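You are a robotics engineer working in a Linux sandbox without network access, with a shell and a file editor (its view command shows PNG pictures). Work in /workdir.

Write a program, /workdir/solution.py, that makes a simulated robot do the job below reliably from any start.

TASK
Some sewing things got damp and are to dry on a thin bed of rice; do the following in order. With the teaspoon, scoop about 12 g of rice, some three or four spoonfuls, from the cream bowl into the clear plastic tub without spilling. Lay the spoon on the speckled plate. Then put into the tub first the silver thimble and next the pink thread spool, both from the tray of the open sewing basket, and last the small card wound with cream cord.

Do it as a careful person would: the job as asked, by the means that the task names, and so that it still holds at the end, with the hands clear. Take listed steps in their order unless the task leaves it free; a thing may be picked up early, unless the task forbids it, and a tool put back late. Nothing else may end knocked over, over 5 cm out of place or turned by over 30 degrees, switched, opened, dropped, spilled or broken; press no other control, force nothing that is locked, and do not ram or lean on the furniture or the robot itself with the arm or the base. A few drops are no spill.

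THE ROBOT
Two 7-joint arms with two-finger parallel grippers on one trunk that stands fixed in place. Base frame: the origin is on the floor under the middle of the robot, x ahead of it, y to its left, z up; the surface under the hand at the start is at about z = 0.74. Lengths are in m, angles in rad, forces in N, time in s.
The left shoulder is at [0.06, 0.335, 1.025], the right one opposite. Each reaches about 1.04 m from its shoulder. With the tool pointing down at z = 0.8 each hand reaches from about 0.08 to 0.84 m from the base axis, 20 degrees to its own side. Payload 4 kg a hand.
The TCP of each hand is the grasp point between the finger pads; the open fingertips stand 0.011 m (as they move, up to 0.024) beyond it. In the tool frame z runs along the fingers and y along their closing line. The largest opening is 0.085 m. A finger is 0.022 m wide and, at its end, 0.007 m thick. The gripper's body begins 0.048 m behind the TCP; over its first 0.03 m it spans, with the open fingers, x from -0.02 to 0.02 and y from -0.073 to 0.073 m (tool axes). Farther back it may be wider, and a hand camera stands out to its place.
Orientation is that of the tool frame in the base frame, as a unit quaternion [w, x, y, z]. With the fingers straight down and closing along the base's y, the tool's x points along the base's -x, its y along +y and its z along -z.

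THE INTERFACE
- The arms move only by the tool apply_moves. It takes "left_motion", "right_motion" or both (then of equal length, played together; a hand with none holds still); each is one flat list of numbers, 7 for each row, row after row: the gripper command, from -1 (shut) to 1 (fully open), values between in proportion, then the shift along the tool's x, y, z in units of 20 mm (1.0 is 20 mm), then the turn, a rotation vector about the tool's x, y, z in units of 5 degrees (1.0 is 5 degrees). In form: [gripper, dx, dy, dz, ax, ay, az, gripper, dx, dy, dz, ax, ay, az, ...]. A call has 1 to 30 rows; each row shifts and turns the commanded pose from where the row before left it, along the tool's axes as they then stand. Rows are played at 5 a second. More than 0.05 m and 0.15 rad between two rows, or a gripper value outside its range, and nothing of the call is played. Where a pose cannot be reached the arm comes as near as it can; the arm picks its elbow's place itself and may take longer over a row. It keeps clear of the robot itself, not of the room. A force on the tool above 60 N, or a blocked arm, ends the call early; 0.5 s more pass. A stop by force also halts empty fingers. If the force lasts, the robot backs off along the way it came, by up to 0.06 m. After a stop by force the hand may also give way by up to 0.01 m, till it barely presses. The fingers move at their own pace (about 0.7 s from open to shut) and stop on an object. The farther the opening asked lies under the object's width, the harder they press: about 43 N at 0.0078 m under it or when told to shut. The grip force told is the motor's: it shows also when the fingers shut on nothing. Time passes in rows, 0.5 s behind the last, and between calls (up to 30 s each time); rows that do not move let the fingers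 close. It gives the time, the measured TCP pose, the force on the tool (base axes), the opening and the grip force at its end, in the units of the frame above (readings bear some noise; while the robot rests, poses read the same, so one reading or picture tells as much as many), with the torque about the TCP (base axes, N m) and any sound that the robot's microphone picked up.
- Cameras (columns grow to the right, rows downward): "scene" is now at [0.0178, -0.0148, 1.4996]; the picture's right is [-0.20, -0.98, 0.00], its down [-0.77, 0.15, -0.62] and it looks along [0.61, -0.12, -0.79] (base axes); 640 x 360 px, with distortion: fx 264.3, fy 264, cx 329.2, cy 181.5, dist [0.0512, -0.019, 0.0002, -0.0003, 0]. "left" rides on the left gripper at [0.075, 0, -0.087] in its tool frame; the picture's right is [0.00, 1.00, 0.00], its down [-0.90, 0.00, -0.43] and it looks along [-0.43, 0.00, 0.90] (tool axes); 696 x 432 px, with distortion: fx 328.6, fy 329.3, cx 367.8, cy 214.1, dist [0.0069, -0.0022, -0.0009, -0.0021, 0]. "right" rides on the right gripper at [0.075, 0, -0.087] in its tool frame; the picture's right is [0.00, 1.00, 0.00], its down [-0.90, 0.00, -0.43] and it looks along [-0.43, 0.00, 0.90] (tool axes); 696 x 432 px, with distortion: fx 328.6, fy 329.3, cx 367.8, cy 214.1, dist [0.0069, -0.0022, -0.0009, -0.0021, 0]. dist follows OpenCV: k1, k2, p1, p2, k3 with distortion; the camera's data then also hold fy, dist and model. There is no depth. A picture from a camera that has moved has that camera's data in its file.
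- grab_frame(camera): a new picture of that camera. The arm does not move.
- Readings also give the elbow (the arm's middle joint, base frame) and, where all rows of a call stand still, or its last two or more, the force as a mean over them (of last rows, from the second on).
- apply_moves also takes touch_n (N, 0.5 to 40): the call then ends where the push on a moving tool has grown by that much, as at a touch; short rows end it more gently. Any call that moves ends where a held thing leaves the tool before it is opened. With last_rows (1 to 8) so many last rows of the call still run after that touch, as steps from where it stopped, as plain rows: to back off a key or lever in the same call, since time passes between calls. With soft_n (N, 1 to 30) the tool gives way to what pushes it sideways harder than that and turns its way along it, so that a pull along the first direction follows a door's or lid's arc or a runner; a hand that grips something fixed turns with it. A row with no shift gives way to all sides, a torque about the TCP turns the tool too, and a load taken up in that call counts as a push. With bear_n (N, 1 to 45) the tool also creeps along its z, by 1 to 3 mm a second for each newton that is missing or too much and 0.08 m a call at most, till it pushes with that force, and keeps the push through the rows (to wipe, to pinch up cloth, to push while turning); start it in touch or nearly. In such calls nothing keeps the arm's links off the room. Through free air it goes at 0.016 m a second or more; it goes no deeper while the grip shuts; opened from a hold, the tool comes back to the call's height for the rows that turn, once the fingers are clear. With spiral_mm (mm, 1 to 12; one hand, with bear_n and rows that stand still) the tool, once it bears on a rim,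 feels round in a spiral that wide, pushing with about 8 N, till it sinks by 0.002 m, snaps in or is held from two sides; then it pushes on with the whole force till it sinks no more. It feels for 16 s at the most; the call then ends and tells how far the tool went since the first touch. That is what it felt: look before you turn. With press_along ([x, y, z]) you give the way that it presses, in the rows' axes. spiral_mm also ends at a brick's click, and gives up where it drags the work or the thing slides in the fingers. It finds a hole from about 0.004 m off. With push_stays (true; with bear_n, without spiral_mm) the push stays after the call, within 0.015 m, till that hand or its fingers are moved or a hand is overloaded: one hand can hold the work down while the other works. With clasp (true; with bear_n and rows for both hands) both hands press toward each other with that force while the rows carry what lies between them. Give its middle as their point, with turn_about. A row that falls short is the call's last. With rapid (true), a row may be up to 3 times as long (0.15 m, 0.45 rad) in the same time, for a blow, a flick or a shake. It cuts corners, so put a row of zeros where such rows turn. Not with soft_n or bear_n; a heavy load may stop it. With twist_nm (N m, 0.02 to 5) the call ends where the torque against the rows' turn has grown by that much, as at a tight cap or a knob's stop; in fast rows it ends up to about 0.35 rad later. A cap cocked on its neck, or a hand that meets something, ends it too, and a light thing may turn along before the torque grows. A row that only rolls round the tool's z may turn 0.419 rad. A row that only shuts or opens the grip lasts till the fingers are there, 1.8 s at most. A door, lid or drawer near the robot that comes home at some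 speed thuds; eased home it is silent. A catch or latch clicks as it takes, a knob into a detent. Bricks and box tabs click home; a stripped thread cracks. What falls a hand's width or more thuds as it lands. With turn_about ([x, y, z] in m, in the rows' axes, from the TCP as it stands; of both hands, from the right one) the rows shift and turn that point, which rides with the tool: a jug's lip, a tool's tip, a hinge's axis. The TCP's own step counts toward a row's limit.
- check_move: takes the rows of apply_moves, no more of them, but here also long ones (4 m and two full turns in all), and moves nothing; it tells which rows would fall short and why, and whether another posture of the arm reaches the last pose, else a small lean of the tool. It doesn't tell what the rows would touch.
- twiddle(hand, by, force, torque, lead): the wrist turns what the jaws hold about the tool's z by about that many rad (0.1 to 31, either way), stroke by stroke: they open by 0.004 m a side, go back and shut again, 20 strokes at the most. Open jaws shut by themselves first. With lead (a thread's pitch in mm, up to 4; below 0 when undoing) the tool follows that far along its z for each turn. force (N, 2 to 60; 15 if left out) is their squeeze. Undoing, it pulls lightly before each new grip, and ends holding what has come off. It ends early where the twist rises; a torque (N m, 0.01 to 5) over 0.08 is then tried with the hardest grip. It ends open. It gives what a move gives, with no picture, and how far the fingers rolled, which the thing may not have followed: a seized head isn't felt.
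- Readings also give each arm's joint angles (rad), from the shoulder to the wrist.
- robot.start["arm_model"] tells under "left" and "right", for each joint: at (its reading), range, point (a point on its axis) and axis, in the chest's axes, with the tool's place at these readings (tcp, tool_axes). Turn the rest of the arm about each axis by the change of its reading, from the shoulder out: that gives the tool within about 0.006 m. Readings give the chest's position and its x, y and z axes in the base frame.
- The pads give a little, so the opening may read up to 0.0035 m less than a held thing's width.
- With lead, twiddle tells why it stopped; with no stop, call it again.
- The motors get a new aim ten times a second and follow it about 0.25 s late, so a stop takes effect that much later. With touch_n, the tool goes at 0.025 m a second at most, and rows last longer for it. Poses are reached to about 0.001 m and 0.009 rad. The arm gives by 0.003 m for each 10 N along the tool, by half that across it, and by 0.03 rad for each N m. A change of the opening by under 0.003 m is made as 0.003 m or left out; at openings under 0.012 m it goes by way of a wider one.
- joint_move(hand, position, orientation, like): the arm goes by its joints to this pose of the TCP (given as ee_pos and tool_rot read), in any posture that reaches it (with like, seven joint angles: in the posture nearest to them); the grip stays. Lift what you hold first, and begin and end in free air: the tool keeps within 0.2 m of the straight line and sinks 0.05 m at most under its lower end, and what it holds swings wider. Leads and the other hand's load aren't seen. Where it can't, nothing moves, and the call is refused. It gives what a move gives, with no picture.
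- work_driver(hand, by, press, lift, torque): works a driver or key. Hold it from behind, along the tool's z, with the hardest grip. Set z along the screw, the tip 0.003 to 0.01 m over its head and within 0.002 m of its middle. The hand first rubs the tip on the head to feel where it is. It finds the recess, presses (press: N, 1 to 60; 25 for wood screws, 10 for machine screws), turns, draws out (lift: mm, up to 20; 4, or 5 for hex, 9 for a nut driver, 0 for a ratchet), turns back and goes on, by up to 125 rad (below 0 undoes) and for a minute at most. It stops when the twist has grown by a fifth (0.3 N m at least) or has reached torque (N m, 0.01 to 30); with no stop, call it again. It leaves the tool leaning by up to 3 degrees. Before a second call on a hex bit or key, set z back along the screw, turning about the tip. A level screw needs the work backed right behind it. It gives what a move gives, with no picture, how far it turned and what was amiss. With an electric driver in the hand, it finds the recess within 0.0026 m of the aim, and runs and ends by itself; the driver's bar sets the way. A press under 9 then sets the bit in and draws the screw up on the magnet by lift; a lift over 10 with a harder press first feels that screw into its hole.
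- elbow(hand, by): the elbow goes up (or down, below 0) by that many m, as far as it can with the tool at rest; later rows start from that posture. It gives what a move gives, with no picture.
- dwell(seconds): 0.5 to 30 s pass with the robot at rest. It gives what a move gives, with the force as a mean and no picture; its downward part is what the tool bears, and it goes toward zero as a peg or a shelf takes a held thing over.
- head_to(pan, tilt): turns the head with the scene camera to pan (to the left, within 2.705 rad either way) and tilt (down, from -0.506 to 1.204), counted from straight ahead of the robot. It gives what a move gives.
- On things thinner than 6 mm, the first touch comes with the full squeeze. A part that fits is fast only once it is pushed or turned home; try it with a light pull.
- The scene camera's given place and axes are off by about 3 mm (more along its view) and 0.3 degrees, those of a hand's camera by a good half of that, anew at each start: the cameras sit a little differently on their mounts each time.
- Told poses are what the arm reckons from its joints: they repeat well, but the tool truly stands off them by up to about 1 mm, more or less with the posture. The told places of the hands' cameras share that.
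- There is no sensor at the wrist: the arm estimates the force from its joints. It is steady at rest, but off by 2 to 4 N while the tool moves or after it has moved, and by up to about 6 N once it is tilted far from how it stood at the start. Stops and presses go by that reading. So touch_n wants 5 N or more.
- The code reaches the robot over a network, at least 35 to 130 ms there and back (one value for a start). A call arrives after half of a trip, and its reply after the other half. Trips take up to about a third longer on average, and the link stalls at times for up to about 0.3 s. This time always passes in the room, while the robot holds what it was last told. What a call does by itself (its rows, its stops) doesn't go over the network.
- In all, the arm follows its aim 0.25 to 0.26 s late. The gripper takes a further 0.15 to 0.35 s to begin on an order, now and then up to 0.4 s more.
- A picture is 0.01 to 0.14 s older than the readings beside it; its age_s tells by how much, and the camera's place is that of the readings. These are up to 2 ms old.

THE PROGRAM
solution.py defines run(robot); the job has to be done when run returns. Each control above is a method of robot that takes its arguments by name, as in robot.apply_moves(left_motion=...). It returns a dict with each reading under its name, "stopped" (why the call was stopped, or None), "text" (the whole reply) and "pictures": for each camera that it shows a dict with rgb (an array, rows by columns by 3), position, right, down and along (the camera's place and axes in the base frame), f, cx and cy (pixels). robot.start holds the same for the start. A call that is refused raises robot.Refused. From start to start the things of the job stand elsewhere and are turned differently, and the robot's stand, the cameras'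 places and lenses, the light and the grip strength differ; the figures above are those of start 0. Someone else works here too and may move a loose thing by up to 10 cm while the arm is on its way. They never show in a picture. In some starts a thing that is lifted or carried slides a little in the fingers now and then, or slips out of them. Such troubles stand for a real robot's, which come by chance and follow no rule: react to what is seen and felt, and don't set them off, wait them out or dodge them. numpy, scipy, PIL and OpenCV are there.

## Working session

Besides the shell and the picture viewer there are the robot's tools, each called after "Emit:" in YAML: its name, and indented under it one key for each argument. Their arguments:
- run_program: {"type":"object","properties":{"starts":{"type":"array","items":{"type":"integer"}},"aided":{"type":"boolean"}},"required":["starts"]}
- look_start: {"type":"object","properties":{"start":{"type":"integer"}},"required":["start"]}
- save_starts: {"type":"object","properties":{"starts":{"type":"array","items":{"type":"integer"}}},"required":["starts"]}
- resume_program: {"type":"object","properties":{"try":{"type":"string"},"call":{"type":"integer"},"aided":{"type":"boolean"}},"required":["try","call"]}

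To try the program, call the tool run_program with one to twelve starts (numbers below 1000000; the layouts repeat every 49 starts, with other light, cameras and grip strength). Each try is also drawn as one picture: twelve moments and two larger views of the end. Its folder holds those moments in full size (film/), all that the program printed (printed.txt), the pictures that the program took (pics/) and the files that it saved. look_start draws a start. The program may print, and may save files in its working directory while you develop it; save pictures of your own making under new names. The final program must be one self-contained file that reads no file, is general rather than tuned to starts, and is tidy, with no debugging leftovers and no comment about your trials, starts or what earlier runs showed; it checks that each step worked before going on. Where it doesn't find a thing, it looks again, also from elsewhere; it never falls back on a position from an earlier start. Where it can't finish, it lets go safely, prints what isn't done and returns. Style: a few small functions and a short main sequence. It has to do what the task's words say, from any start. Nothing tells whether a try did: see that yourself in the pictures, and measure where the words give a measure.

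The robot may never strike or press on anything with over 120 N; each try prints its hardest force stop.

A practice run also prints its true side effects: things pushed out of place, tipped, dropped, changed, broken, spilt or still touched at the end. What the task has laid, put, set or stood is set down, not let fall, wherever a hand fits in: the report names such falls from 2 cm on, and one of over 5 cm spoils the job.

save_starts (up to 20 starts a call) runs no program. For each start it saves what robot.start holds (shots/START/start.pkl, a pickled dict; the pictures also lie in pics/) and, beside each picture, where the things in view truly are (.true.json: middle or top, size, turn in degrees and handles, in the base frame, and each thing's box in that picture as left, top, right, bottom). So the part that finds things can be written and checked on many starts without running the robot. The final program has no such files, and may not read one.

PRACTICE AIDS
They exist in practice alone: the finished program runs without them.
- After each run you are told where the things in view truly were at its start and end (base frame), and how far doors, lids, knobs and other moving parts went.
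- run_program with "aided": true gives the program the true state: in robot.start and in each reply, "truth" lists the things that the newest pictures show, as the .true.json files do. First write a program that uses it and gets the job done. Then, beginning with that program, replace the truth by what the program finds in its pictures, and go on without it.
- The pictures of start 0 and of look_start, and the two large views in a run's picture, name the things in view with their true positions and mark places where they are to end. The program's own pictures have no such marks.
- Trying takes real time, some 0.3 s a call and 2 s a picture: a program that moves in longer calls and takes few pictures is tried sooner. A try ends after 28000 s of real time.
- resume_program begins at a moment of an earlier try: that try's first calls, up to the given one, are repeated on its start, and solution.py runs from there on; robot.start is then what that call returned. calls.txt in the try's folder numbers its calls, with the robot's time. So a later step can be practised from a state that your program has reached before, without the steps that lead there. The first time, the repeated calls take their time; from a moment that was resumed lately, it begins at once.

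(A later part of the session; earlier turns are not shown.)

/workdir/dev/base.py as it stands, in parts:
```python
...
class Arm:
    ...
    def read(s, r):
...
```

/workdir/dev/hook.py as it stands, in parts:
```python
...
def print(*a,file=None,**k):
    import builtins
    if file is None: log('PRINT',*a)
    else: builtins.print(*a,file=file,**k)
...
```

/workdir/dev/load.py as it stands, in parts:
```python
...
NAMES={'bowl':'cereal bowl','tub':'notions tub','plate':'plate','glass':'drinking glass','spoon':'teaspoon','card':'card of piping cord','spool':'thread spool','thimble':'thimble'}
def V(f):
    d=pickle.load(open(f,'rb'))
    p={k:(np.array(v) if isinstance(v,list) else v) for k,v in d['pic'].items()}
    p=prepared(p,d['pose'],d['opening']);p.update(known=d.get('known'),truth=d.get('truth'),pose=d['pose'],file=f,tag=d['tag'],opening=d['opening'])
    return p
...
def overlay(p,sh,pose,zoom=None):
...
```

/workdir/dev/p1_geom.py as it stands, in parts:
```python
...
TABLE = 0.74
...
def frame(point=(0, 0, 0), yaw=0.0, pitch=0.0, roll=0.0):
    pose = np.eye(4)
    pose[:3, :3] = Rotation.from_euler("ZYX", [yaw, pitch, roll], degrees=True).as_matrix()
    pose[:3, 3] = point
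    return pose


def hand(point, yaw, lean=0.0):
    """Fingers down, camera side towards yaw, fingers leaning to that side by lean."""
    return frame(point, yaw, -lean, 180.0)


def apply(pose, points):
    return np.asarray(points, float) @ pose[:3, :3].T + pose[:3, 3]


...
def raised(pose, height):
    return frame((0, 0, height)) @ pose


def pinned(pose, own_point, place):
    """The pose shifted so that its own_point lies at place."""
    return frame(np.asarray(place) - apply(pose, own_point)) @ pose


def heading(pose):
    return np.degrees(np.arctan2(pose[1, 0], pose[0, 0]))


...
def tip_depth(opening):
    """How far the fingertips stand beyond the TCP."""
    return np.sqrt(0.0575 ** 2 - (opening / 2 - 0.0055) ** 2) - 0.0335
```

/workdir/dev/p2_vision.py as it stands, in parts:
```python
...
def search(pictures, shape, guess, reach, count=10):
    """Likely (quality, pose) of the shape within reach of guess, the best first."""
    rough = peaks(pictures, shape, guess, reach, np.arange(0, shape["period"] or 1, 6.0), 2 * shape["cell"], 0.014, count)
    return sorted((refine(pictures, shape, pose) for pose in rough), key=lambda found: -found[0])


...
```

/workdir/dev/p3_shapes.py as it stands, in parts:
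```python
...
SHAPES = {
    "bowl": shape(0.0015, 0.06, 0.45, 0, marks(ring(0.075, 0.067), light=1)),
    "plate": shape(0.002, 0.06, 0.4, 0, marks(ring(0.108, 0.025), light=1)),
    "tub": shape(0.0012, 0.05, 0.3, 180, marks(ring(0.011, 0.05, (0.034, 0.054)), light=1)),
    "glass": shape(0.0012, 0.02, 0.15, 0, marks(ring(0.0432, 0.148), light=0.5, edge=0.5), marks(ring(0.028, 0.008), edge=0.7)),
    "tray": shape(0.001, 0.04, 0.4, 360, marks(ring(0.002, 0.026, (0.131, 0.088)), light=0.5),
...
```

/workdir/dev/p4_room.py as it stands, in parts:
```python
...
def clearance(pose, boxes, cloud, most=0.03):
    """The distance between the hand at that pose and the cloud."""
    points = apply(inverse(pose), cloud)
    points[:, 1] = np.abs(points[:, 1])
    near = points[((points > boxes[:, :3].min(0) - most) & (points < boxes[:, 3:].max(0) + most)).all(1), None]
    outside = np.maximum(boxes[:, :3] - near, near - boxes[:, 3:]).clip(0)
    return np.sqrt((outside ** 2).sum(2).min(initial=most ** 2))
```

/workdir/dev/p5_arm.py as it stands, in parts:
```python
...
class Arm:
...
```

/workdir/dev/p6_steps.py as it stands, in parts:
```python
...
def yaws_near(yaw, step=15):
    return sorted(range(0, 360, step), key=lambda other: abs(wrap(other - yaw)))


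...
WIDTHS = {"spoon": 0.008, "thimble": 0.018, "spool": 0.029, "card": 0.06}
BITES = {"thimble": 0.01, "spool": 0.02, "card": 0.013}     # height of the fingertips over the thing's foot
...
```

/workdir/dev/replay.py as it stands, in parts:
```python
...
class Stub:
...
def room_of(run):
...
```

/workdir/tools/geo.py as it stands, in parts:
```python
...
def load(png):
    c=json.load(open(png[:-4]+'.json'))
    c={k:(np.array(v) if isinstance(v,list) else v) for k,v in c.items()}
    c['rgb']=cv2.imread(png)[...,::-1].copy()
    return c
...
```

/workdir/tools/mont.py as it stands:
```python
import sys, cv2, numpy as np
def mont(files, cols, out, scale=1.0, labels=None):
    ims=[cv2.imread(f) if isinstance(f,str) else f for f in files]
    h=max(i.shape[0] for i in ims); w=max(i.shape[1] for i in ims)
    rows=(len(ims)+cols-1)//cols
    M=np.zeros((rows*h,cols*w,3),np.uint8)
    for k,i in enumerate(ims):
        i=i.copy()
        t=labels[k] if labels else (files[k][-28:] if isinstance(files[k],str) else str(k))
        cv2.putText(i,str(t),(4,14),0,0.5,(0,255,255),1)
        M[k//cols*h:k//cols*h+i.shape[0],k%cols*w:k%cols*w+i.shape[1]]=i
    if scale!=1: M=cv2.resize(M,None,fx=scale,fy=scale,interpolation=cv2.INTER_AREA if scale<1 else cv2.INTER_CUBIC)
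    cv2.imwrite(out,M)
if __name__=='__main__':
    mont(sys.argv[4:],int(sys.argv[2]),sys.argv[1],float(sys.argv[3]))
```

View /workdir/view/s.png

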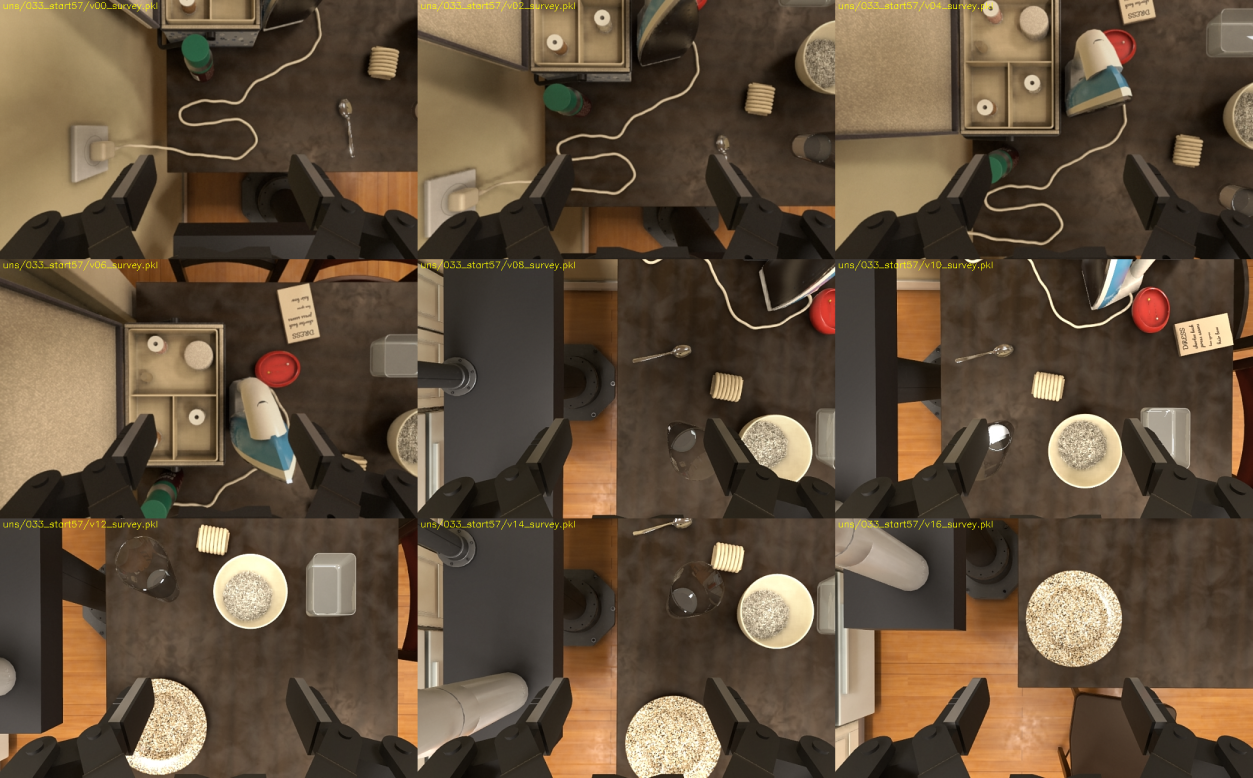

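```bash
cd /workdir && cat > dev/t60.py <<'E'
exec(open('/workdir/dev/load.py').read())
import re
NAMES['tray']='notions tray'
def sets():
    seen=set()
    for d in sorted(glob.glob('/workdir/runs/0*_start*'),reverse=True):
        fs=sorted(glob.glob(d+'/v*_survey.pkl'),key=lambda f:int(re.search(r'/v(\d+)_',f).group(1)))
        st=d.split('start')[-1]
        if len(fs)<18 or len(fs)%18 or st in seen: continue
        seen.add(st)
        for k in range(0,min(len(fs),54),18): yield st+'.%d'%(k//18),fs[k:k+18]
if __name__=='__main__':
    part=int(sys.argv[1]);out={}
    for i,(key,fs) in enumerate(sets()):
        if i%2!=part: continue
        P=[V(f) for f in fs[::2]];known=P[-1]['known']
        for name in ('bowl','tub','plate','card','glass','tray'):
            if NAMES[name] not in known: continue
            c=np.array(known[NAMES[name]]['centre'][:2])
            r=search(P[:4],SHAPES[name],frame((0.66,0.3,TABLE+.07)),0.2) if name=='tray' else search(P[4:],SHAPES[name],frame((0.55,-0.2,TABLE)),0.42)
            out[key,name]=[(f,np.linalg.norm(p[:2,3]-c),p[:2,3],heading(p)) for f,p in r]
    pickle.dump(out,open('/workdir/dev/surv%d.pkl'%part,'wb'))
E
cat > dev/t61.py <<'E'
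import pickle,numpy as np
o={**pickle.load(open('/workdir/dev/surv0.pkl','rb')),**pickle.load(open('/workdir/dev/surv1.pkl','rb'))}
for name in ('bowl','tub','plate','card','glass','tray'):
    rows=[]
    for (k,n),r in o.items():
        if n!=name: continue
        t=max([x[0] for x in r if x[1]<.012],default=-1);f=max([x[0] for x in r if x[1]>.03],default=-1);rows.append((t,f,k))
    a=np.array([r[:2] for r in rows]);print(name,len(a),'true',np.percentile(a[:,0],[0,5,25,50]).round(2),'false',np.percentile(a[:,1],[50,90,100]).round(2),'worst',[(k,round(t,2),round(f,2)) for t,f,k in sorted(rows,key=lambda r:r[0]-r[1])[:5]])
E
export OMP_NUM_THREADS=1; (python dev/t60.py 0 & python dev/t60.py 1; wait); python dev/t61.py
```

```text
bowl 48 true [0.75 0.82 0.92 0.95] false [0.14 0.18 0.21] worst [('54.0', 0.75, 0.14), ('29.0', 0.77, 0.15), ('57.2', 0.81, 0.12), ('34.0', 0.84, 0.13), ('20.0', 0.93, 0.21)]
tub 48 true [0.18 0.39 0.48 0.54] false [0.24 0.33 0.42] worst [('57.1', 0.18, 0.23), ('20.0', 0.53, 0.42), ('53.0', 0.4, 0.26), ('21.0', 0.41, 0.25), ('30.0', 0.57, 0.41)]
plate 48 true [0.77 0.84 0.93 0.96] false [0.05 0.08 0.1 ] worst [('57.2', 0.79, 0.1), ('57.1', 0.77, 0.02), ('54.0', 0.82, 0.07), ('51.0', 0.87, 0.07), ('39.0', 0.92, 0.06)]
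card 48 true [0.23 0.33 0.48 0.55] false [0.   0.03 0.05] worst [('57.2', 0.23, 0.01), ('57.0', 0.28, 0.0), ('40.0', 0.32, -0.0), ('39.0', 0.34, 0.01), ('45.0', 0.41, 0.01)]
glass 48 true [0.15 0.18 0.23 0.26] false [0.11 0.15 0.17] worst [('44.0', 0.19, 0.13), ('57.0', 0.15, 0.08), ('57.2', 0.17, 0.1), ('29.0', 0.2, 0.13), ('54.0', 0.21, 0.13)]
tray 48 true [0.32 0.45 0.57 0.62] false [0.16 0.22 0.28] worst [('57.1', 0.32, 0.06), ('57.2', 0.35, 0.05), ('57.0', 0.43, 0.11), ('53.0', 0.49, 0.14), ('41.0', 0.55, 0.2)]
```

```bash
cd /workdir && awk '$1>275' runs/033_start59/log.txt | grep -v " r (" | cut -c1-150 | head -50
```

```text
 275.9 INHAND 36 thimble off (3 -0 -0) tilt 0 vs 0
 275.9 CONFIRM tub True 0.90 (-0 2) -0
 283.7 MOVED notions tub (820 -180 765) -> (817 -175 765) yaw 91.0 tilt 0
 283.7 MOVED thimble (727 -140 868) -> (803 -139 759) yaw 15.0 tilt 7
 283.7 >> put_in_tub spool
 286.8 >> pick spool
 288.0    l (600 350 1090) yaw 0 gap 0.0428 elb (208 334 1419) q [0.0, 0.4, 0.1, 1.3, -0.1, 1.2, 0.1] 
 288.0 >> look_for spool
 290.1    l (637 359 940) yaw 15 gap 0.0428 elb (252 307 1399) q [0.1, 0.5, 0.2, 1.7, 0.0, 0.5, -0.3] 
 291.7    l (698 308 940) yaw 15 gap 0.0428 elb (295 277 1370) q [0.2, 0.6, 0.2, 1.5, 0.0, 0.7, -0.4] 
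 294.0    l (637 281 940) yaw -15 gap 0.0428 elb (254 352 1398) q [-0.1, 0.5, -0.2, 1.7, -0.1, 0.5, 0.3] 
 294.0 FIND spool True 0.97 (2 2) cpu 0
 296.4    l (828 352 901) yaw -0 gap 0.0428 elb (415 346 1250) q [-0.0, 1.0, 0.0, 0.7, -0.0, 1.0, 0.0] 
 296.4 MOVED thread spool (835 350 825) -> (826 379 825) yaw 90.0 tilt 0
 296.4 CONFIRM spool False 0.03 (11 -27)
 296.4 >> look_for spool
 298.7    l (637 359 938) yaw 15 gap 0.0428 elb (252 307 1399) q [0.1, 0.5, 0.2, 1.7, 0.0, 0.5, -0.3] 
 300.5    l (698 308 940) yaw 15 gap 0.0428 elb (295 281 1371) q [0.2, 0.6, 0.2, 1.5, 0.0, 0.7, -0.4] 
 302.8    l (637 280 939) yaw -15 gap 0.0428 elb (254 349 1398) q [-0.1, 0.5, -0.2, 1.7, -0.0, 0.5, 0.2] 
 302.8 FIND spool True 0.95 (2 1) cpu 0
 302.8 TROUBLE pick the left hand has no room
 302.8 PRINT Trouble: the left hand has no room.
 302.8 >> put_in_tub spool
 302.8 >> pick spool
 303.8    l (637 280 939) yaw -15 gap 0.0428 elb (254 349 1398) q [-0.1, 0.5, -0.2, 1.7, -0.0, 0.5, 0.2] 
 303.8 >> look_for spool
 306.0    l (638 359 939) yaw 15 gap 0.0428 elb (253 310 1398) q [0.1, 0.5, 0.2, 1.7, 0.0, 0.5, -0.3] 
 307.7    l (698 309 940) yaw 15 gap 0.0428 elb (295 279 1370) q [0.2, 0.6, 0.2, 1.5, 0.0, 0.7, -0.4] 
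 310.1    l (636 280 940) yaw -15 gap 0.0428 elb (253 350 1398) q [-0.1, 0.5, -0.2, 1.7, -0.0, 0.5, 0.2] 
 310.1 FIND spool True 0.93 (2 1) cpu 0
 310.1 TROUBLE pick the left hand has no room
 310.1 PRINT Trouble: the left hand has no room.
 310.1 >> put_in_tub spool
 310.1 >> pick spool
 311.4    l (636 280 940) yaw -15 gap 0.0428 elb (253 350 1398) q [-0.1, 0.5, -0.2, 1.7, -0.0, 0.5, 0.2] 
 311.4 >> look_for spool
 313.6    l (637 360 940) yaw 15 gap 0.0428 elb (254 311 1398) q [0.1, 0.5, 0.2, 1.7, 0.0, 0.6, -0.3] 
 315.3    l (697 308 938) yaw 15 gap 0.0428 elb (295 278 1370) q [0.2, 0.6, 0.2, 1.5, 0.0, 0.7, -0.4] 
 317.6    l (637 281 940) yaw -15 gap 0.0428 elb (253 352 1398) q [-0.1, 0.5, -0.2, 1.7, -0.0, 0.5, 0.2] 
 317.6 FIND spool False ('tray',) None (2 1 -2) y0/90.0 tilt 0 cpu 0
 320.6    l (748 327 908) yaw 27 gap 0.0428 elb (347 255 1323) q [0.3, 0.8, 0.3, 1.3, 0.0, 0.7, -0.6] 
 322.1    l (796 347 870) yaw 45 gap 0.0428 elb (404 235 1247) q [0.3, 1.0, 0.4, 0.9, -0.0, 0.9, -0.9] 
 322.1 FIND spool False (None,) None (2 1 -2) y0/90.0 tilt 0 cpu 0
 324.3    l (718 362 949) yaw 45 gap 0.0428 elb (330 240 1335) q [0.3, 0.7, 0.5, 1.2, 0.0, 0.9, -0.8] 
 326.0    l (796 348 948) yaw 45 gap 0.0428 elb (393 246 1269) q [0.3, 0.9, 0.4, 0.8, -0.0, 1.1, -0.8] 
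 327.7    l (810 269 950) yaw 45 gap 0.0428 elb (404 212 1237) q [0.3, 1.0, 0.5, 0.6, -0.0, 1.3, -0.9] 
 327.7 FIND spool False (None,) None (2 1 -2) y0/90.0 tilt 0 cpu 1
 327.7 FIND spool False (None,) None (2 1 -2) y0/90.0 tilt 0 cpu 0
 327.7 CHECKFAIL (717 611 949) 30
 334.3    l (677 370 1050) yaw 37 gap 0.0428 elb (270 208 1368) q [0.6, 0.6, 0.9, 1.3, -0.3, 1.0, -0.4] 
```

```bash
cd /workdir && grep -H "MOVED th" runs/0[123]*/log.txt | grep -E "\(([0-9]+) ([0-9]+) 82[0-9]\) -> \([0-9]+ [0-9]+ 82" | sed 's/log.txt: *//' | cut -c6-90 | sort -u -k2 | head -30; cat dev/replay.py
```

```text
026_start41/303.3 MOVED thread spool (735 400 825) -> (705 406 825) yaw 89.0 tilt 0
013_start28/301.7 MOVED thread spool (785 350 825) -> (743 360 825) yaw 93.0 tilt 0
033_start69/323.9 MOVED thread spool (833 401 825) -> (785 372 825) yaw 90.0 tilt 0
033_start59/296.4 MOVED thread spool (835 350 825) -> (826 379 825) yaw 90.0 tilt 0
exec(open('/workdir/dev/load.py').read())
class Stub:
    Refused=KeyboardInterrupt
    def __init__(s):
        s.start=pickle.load(open('/workdir/shots/0/start.pkl','rb'));s.r=dict(s.start);s.t=0;s.width=.008
    def apply_moves(s,touch_n=None,**m):
        (key,rows),=m.items();side=key[:-7]
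        P=frame(s.r[side+'_ee_pos']);P[:3,:3]=Rotation.from_quat(np.roll(s.r[side+'_tool_rot'],-1)).as_matrix()
        for row in np.reshape(rows,(-1,7)):
            D=frame(row[1:4]*.02);D[:3,:3]=Rotation.from_rotvec(np.radians(row[4:]*5)).as_matrix();P=P@D;s.t+=.2
        s.put(side,P,(row[0]+1)*.0425 if row[0]>-1 else s.width)
        return dict(s.r,stopped=None)
    def put(s,side,P,gap):
        s.r[side+'_ee_pos']=P[:3,3];s.r[side+'_tool_rot']=np.roll(Rotation.from_matrix(P[:3,:3]).as_quat(),1);s.r[side+'_finger_gap']=gap
    def elbow(s,**k): return dict(s.r)
    def check_move(s,**m): return {'every row is in reach':1}
def room_of(run):
    P=Vs(run+'/v*survey.pkl')[:18];room=Room()
    f=run+'/clutter.npy'
    if not os.path.exists(f): np.save(f,clutter(P))
    room.clutter=np.load(f);room.overview=P[::2]
    d=pickle.load(open(sorted(glob.glob(run+'/v18*'))[0],'rb'))
    for n,p in d['places'].items():
        if n in('thimble','spool'): room.places[n]=p;room.lost.add(n)
        else: room.settle(n,p)
    return room
```

```bash
cd /workdir && awk '$1>305 && $1<335' runs/033_start69/log.txt | grep -v " r (" | cut -c1-170; cat > dev/t62.py <<'E'
exec(open('/workdir/dev/replay.py').read())
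def grasp2(name,yaw,lean,roll=0):
    return frame(yaw=yaw)@pinned(frame(roll=roll)@hand((0,0,0),0,lean),(0,0,tip_depth(WIDTHS[name])),(0,0,BITES[name]))
for run in sys.argv[1:]:
    room=room_of(run);st=Stub();left=Arm(st,'left',room);T=room.places['tray'];print(run,T[:3,3],heading(T))
    for name in ('thimble','spool'):
        left.opening=WIDTHS[name]+float(os.environ.get('OP',.014));r=WIDTHS[name]/2+.002
        for y in np.linspace(.0805-r,-.0805+r,7):
            line=''
            for extra in (0,1):
                for x in np.linspace(0.002+r,.122-r,6):
                    P=frame(apply(T,(x,y,0)))
                    G=[grasp2(name,yaw,lean,roll) for roll in ((0,) if not extra else (0,10,-10,20,-20)) for lean in (0,10,-10,20,-20) for yaw in yaws_near(60)]
                    boxes,cloud=left.boxes(),room.cloud(name);cloud=cloud[np.linalg.norm(cloud[:,:2]-P[:2,3],axis=1)<.3]
                    best=-1
                    for g in G:
                        o=[P@raised(g,h) for h in (0,.05)]
                        if all(map(left.in_reach,o)):
                            c=clearance(o[0],boxes,cloud)
                            if c>best: best=max(best,min(c,clearance(o[1],boxes,cloud)))
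                            if best>.009: break
                    line+='%3d'%(best*1000 if best>=0 else -1)
                line+='   |'
            print(name,'%4d'%(y*1000),line)
E
OMP_NUM_THREADS=1 python dev/t62.py runs/033_start59 runs/033_start69
```

```text
 307.0    l (633 410 940) yaw 15 gap 0.0437 elb (247 389 1397) q [-0.3, 0.5, -0.2, 1.7, 0.4, 0.6, -0.5] 
 308.8    l (693 359 939) yaw 15 gap 0.0437 elb (295 364 1372) q [-0.1, 0.6, -0.2, 1.5, 0.4, 0.7, -0.6] 
 310.3    l (647 305 940) yaw 0 gap 0.0437 elb (260 373 1392) q [-0.2, 0.5, -0.3, 1.7, 0.4, 0.6, -0.4] 
 310.3 FIND spool True 0.97 (-2 2) cpu 0
 312.9    l (823 401 901) yaw 15 gap 0.0437 elb (413 389 1247) q [-0.2, 1.0, -0.3, 0.8, 0.3, 1.1, -0.3] 
 312.9 CONFIRM spool True 0.96 (-1 2)
 313.8    l (825 402 875) yaw 15 gap 0.0437 elb (417 390 1240) q [-0.2, 1.0, -0.3, 0.8, 0.3, 1.0, -0.3] 
 315.5    l (823 400 849) yaw 15 gap 0.0437 elb (423 390 1230) q [-0.1, 1.1, -0.2, 0.8, 0.3, 1.0, -0.3] 
 317.0    l (823 400 848) yaw 15 gap 0.0437 elb (423 360 1235) q [-0.1, 1.0, -0.0, 0.8, 0.1, 0.9, -0.2] 
 318.4    l (823 400 848) yaw 15 gap 0.0 elb (423 360 1235) q [-0.1, 1.0, -0.0, 0.8, 0.1, 0.9, -0.2] 
 319.8    l (823 400 849) yaw 15 gap 0.0437 elb (423 360 1235) q [-0.1, 1.0, -0.0, 0.8, 0.1, 0.9, -0.2] 
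 320.9    l (824 402 901) yaw 15 gap 0.0437 elb (414 359 1251) q [-0.1, 1.0, -0.0, 0.8, 0.1, 1.0, -0.2] 
 320.9 TROUBLE pick the spool was missed
 320.9 PRINT Trouble: the spool was missed.
 320.9 >> put_in_tub spool
 320.9 >> pick spool
 321.7    l (824 401 902) yaw 15 gap 0.0437 elb (414 359 1251) q [-0.1, 1.0, -0.0, 0.8, 0.1, 1.0, -0.2] 
 321.7 >> look_for spool
 323.9    l (633 411 940) yaw 15 gap 0.0437 elb (248 355 1400) q [-0.1, 0.5, 0.0, 1.7, 0.1, 0.5, -0.2] 
 323.9 MOVED thread spool (833 401 825) -> (785 372 825) yaw 90.0 tilt 0
 325.6    l (694 359 939) yaw 15 gap 0.0437 elb (294 327 1374) q [0.0, 0.6, 0.0, 1.5, 0.1, 0.6, -0.4] 
 327.1    l (647 306 940) yaw 0 gap 0.0437 elb (257 337 1397) q [-0.0, 0.5, -0.1, 1.7, 0.1, 0.5, -0.2] 
 327.1 FIND spool True 0.97 (-1 3) cpu 0
 330.0    l (658 301 953) yaw -49 gap 0.0437 elb (310 420 1351) q [-0.3, 0.7, -0.5, 1.3, 0.1, 1.0, 0.8] 
 331.1    l (658 300 952) yaw -48 gap 0.0437 elb (309 394 1358) q [-0.2, 0.7, -0.3, 1.3, -0.0, 1.0, 0.9] 
 333.3    l (678 300 953) yaw -104 gap 0.0437 elb (378 386 1295) q [-0.2, 0.9, -0.4, 0.9, 0.2, 1.5, 1.7] 
runs/033_start59 [0.742 0.32  0.81 ] 0.0
thimble   69   1  0  0  0  0  0   |  2  1  1  1  0  0   |
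thimble   46   2  6  6  2  0  0   |  3  9  9  8  2  0   |
thimble   23   2  7  8  8  0  0   |  3  8  9  8  5  0   |
thimble    0   2 11 11  0  0  0   |  2 11 11  5  6  2   |
thimble  -23   2 12  4  6  6  0   |  2 12  4  7  6  0   |
thimble  -46   2  6  3  0  0  0   |  2  8  8  0  0  2   |
thimble  -69   0  0  0  0  0  0   |  1  1  1  1  1  0   |
spool   64   0  0  0  0  0  0   |  4  5  5  4  4  5   |
spool   42   6  7  6  6  0  0   |  6 10  9  7  5  2   |
spool   21   6  9 12  6  4  0   |  6  9 12  8  9  4   |
spool    0   6 13  8  0  0  0   |  6 13 10  8  7  3   |
spool  -21   6 10  6 10  9  0   |  6 10  7 10  9  4   |
spool  -42   6  6  8  0  0  0   |  6  7 11  2  3  5   |
spool  -64   0  0  0  3  0  0   |  5  5  5  3  3  4   |
runs/033_start69 [0.738 0.371 0.81 ] 0.0
thimble   69   1  0  0  0  0  0   |  2  1  1  1  0  0   |
thimble   46   2  6  4  3  0  0   |  3  9  9  8  2  0   |
thimble   23   2  6  7  6  0  0   |  3  7  8  6  1  1   |
thimble    0   2  6  0  0  0  0   |  2  9  8  2  0  2   |
thimble  -23   2 10  5  2  3  0   |  2 10  5  2  4  0   |
thimble  -46   2  0  2  0  0  0   |  2  0  7  0  2  2   |
thimble  -69   0  0  0  0  0  0   |  1  1  1  1  1  0   |
spool   64   2  0  0  0  0  0   |  5  5  5  3  4  3   |
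spool   42   6  7  6  6  0  0   |  7 10  9  8  6  2   |
spool   21   6  7  5  5  1  0   |  7  9  7  5  6  4   |
spool    0   6  1  0  0  0  0   |  7  9  9  7  3  2   |
spool  -21   7  6  7  3  6  1   |  7  9  9  6  9  4   |
spool  -42   6  3  5  0  0  0   |  6  4  9  1  3  5   |
spool  -64   0  0  0  2  2  0   |  3  3  2  2  3  3   |
```

```bash
cd /workdir && awk '$1>327 && $1<380' runs/033_start59/log.txt | grep -v " r (" | cut -c1-210 | head -12; awk '$1>365 && $1<449' runs/033_start58/log.txt | cut -c1-190 | grep -v " l (" | head -50
```

```text
 327.7    l (810 269 950) yaw 45 gap 0.0428 elb (404 212 1237) q [0.3, 1.0, 0.5, 0.6, -0.0, 1.3, -0.9] 
 327.7 FIND spool False (None,) None (2 1 -2) y0/90.0 tilt 0 cpu 1
 327.7 FIND spool False (None,) None (2 1 -2) y0/90.0 tilt 0 cpu 0
 327.7 CHECKFAIL (717 611 949) 30
 334.3    l (677 370 1050) yaw 37 gap 0.0428 elb (270 208 1368) q [0.6, 0.6, 0.9, 1.3, -0.3, 1.0, -0.4] 
 336.3    l (563 472 1047) yaw 27 gap 0.0428 elb (176 279 1426) q [0.5, 0.3, 0.9, 1.7, -0.2, 0.8, -0.0] ['stopped in row 8 (left hand): the force on the tool passed its limit at 60 N (the readings']
 336.3 TROUBLE pick the left arm was held up
 336.3 PRINT Trouble: the left arm was held up.
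 336.3 >> put_in_tub spool
 336.3 >> pick spool
 337.7    l (564 471 1046) yaw 27 gap 0.0431 elb (178 281 1426) q [0.5, 0.3, 0.9, 1.7, -0.2, 0.8, -0.0] 
 337.7 >> look_for spool
 366.5    r (782 -146 860) yaw 0 gap 0.074 elb (403 -297 1266) q [0.1, 1.0, -0.4, 1.1, 0.7, 0.8, -0.7] 
 370.5    r (492 2 819) yaw 80 gap 0.074 elb (394 -374 1277) q [-0.1, 0.9, -1.0, 1.8, 0.8, 0.5, 0.2] 
 370.5 CONFIRM card True 0.70 (1 -2) 2
 371.5    r (494 1 790) yaw 81 gap 0.074 elb (406 -369 1261) q [-0.1, 1.0, -0.9, 1.8, 0.9, 0.5, 0.2] 
 373.3    r (493 -0 769) yaw 81 gap 0.074 elb (413 -364 1251) q [-0.1, 1.0, -0.9, 1.8, 0.9, 0.4, 0.2] 
 375.1    r (493 0 770) yaw 81 gap 0.0604 elb (412 -362 1253) q [-0.1, 1.0, -0.9, 1.8, 0.9, 0.4, 0.2] 
 376.6    r (493 -0 820) yaw 81 gap 0.054 elb (397 -384 1271) q [-0.1, 1.0, -1.0, 1.8, 0.8, 0.5, 0.2] 
 377.3    r (494 0 820) yaw 81 gap 0.0108 elb (398 -383 1271) q [-0.1, 1.0, -1.0, 1.8, 0.8, 0.5, 0.2] ['stopped in row 1 (right hand): the held thing left the tool; the commanded pose is now
 377.3 PRINT Trouble: the right arm was held up.
 377.3 >> put_in_tub card
 380.9    r (675 -195 889) yaw 0 gap 0.0 elb (325 -326 1352) q [0.0, 0.7, -0.4, 1.6, 0.7, 0.6, -0.8] 
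 380.9 PRINT Trouble: the card slipped out.
 380.9 >> put_in_tub card
 380.9 >> pick card
 382.5    r (675 -195 889) yaw -0 gap 0.0748 elb (325 -326 1352) q [0.0, 0.7, -0.4, 1.6, 0.7, 0.6, -0.8] 
 382.5 >> look_for card
 384.2    r (681 -113 876) yaw 0 gap 0.0748 elb (343 -272 1330) q [0.2, 0.8, -0.3, 1.4, 0.7, 0.7, -0.9] 
 384.2 MOVED card of piping cord (495 18 755) -> (494 12 755) yaw 82.0 tilt 0
 386.0    r (725 -179 875) yaw -0 gap 0.0748 elb (362 -317 1317) q [0.1, 0.8, -0.4, 1.4, 0.7, 0.7, -0.7] 
 387.9    r (681 -244 876) yaw -0 gap 0.0748 elb (328 -358 1348) q [-0.1, 0.7, -0.4, 1.6, 0.7, 0.5, -0.7] 
 387.9 FIND card False ('tub',) None (197 -207 -2) y0/82.0 tilt 0 cpu 1
 390.5    r (599 -130 870) yaw 0 gap 0.0748 elb (293 -269 1370) q [0.3, 0.6, -0.3, 1.8, 0.8, 0.5, -1.1] 
 392.3    r (646 -195 869) yaw 0 gap 0.0748 elb (315 -316 1359) q [0.1, 0.7, -0.3, 1.7, 0.7, 0.5, -0.9] 
 394.3    r (600 -259 869) yaw 0 gap 0.0748 elb (279 -350 1383) q [-0.1, 0.6, -0.3, 1.9, 0.8, 0.4, -0.9] 
 394.3 FIND card False (None,) None (197 -207 -2) y0/82.0 tilt 0 cpu 1
 397.1    r (503 -136 900) yaw 0 gap 0.0748 elb (213 -276 1413) q [0.4, 0.4, -0.2, 2.0, 0.8, 0.5, -1.2] 
 398.9    r (547 -202 898) yaw -0 gap 0.0748 elb (233 -314 1408) q [0.1, 0.4, -0.3, 2.0, 0.7, 0.4, -1.0] 
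 400.7    r (502 -266 900) yaw -0 gap 0.0748 elb (188 -340 1425) q [-0.0, 0.3, -0.3, 2.2, 0.7, 0.3, -0.9] 
 400.7 FIND card False ('bowl',) None (197 -207 -2) y0/82.0 tilt 0 cpu 1
 403.5    r (600 -129 950) yaw 0 gap 0.0748 elb (261 -300 1393) q [0.2, 0.5, -0.4, 1.7, 0.6, 0.7, -0.9] 
 405.3    r (646 -195 949) yaw 0 gap 0.0748 elb (279 -335 1384) q [0.0, 0.6, -0.4, 1.6, 0.6, 0.7, -0.7] 
 407.2    r (600 -259 950) yaw -0 gap 0.0748 elb (231 -366 1408) q [-0.2, 0.4, -0.5, 1.8, 0.5, 0.6, -0.6] 
 407.2 FIND card False (None,) None (197 -207 -2) y0/82.0 tilt 0 cpu 1
 410.8    r (820 -130 948) yaw -0 gap 0.0748 elb (410 -269 1251) q [0.2, 1.0, -0.4, 0.7, 0.5, 1.1, -0.5] 
 412.6    r (866 -194 950) yaw 0 gap 0.0748 elb (437 -290 1208) q [0.1, 1.1, -0.4, 0.4, 0.5, 1.2, -0.3] 
 414.4    r (820 -260 950) yaw 0 gap 0.0748 elb (394 -358 1279) q [-0.1, 0.9, -0.5, 0.9, 0.5, 1.0, -0.4] 
 414.4 FIND card False (None,) None (197 -207 -2) y0/82.0 tilt 0 cpu 1
 418.4    r (579 36 950) yaw 30 gap 0.0748 elb (300 -262 1363) q [0.3, 0.6, -0.6, 1.5, 0.6, 0.7, -0.6] 
 420.3    r (652 2 948) yaw 30 gap 0.0748 elb (340 -282 1335) q [0.2, 0.8, -0.6, 1.3, 0.6, 0.8, -0.4] 
 422.1    r (644 -77 950) yaw 30 gap 0.0748 elb (321 -342 1355) q [-0.0, 0.7, -0.7, 1.5, 0.6, 0.7, -0.3] 
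 422.1 FIND card True 0.81 (2 -1) 4 cpu 1
 426.3    r (495 -4 820) yaw 85 gap 0.0748 elb (399 -386 1268) q [-0.1, 1.0, -1.0, 1.7, 0.8, 0.6, 0.4] 
 426.3 CONFIRM card True 0.71 (1 -2) 2
 427.3    r (494 -5 789) yaw 84 gap 0.0748 elb (407 -376 1258) q [-0.1, 1.0, -0.9, 1.8, 0.8, 0.5, 0.4] 
 428.9    r (494 -6 770) yaw 84 gap 0.0748 elb (412 -368 1252) q [-0.1, 1.0, -0.9, 1.8, 0.8, 0.4, 0.3] 
 430.8    r (493 -6 770) yaw 84 gap 0.06 elb (411 -366 1255) q [-0.1, 1.0, -0.8, 1.8, 0.8, 0.4, 0.3] 
 432.2    r (494 -5 820) yaw 84 gap 0.06 elb (395 -383 1273) q [-0.1, 1.0, -1.0, 1.8, 0.7, 0.6, 0.4] 
 437.1    r (674 -195 890) yaw 0 gap 0.06 elb (318 -307 1356) q [0.1, 0.7, -0.3, 1.6, 0.6, 0.6, -0.7] 
 437.1 INHAND 68 card off (1 1 -1) tilt 2 vs 1
 437.1 CONFIRM tub True 0.69 (3 -1) 0
```

```bash
cd /workdir && cat > dev/t63.py <<'E'
exec(open('/workdir/dev/t60.py').read().split("if __name__")[0])
o={**pickle.load(open('/workdir/dev/surv0.pkl','rb')),**pickle.load(open('/workdir/dev/surv1.pkl','rb'))}
S=dict(sets());ims=[];labs=[]
for k in ('57.1','20.0','53.0','30.0'):
    P=[V(f) for f in S[k][8::2]]
    t=max([x for x in o[k,'tub'] if x[1]<.012],key=lambda x:x[0]);f=max([x for x in o[k,'tub'] if x[1]>.03],key=lambda x:x[0])
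    print(k,t,f)
    for x,views_ in ((t,(1,2,3)),(f,(1,2))):
        for i in views_:
            ims.append(overlay(P[i],SHAPES['tub'],frame((*x[2],TABLE),x[3]),240));labs.append('%s %.2f'%(k,x[0]))
mont(ims,5,'/workdir/view/s.png',1,labs)
E
OMP_NUM_THREADS=1 python dev/t63.py
```

```text
57.1 (0.18397135109281945, np.float64(0.004560701700396517), array([ 0.8164, -0.1328]), np.float64(0.0)) (0.22597992256285213, np.float64(0.03333157661832311), array([ 0.7872, -0.1361]), np.float64(180.0))
20.0 (0.5283920649575198, np.float64(0.003687817782917092), array([ 0.8164, -0.1292]), np.float64(0.0)) (0.4182401301856764, np.float64(0.03480919418774293), array([ 0.7852, -0.1292]), np.float64(0.0))
53.0 (0.3973676903752579, np.float64(0.0034409301068170717), array([ 0.7672, -0.182 ]), np.float64(0.0)) (0.2629260043276316, np.float64(0.22740921094208558), array([0.8521, 0.0321]), np.float64(100.5))
30.0 (0.5698488447230574, np.float64(0.002072627075420056), array([ 0.8187, -0.1316]), np.float64(180.0)) (0.4128929395114846, np.float64(0.03375080072505447), array([ 0.7863, -0.1315]), np.float64(180.0))
```

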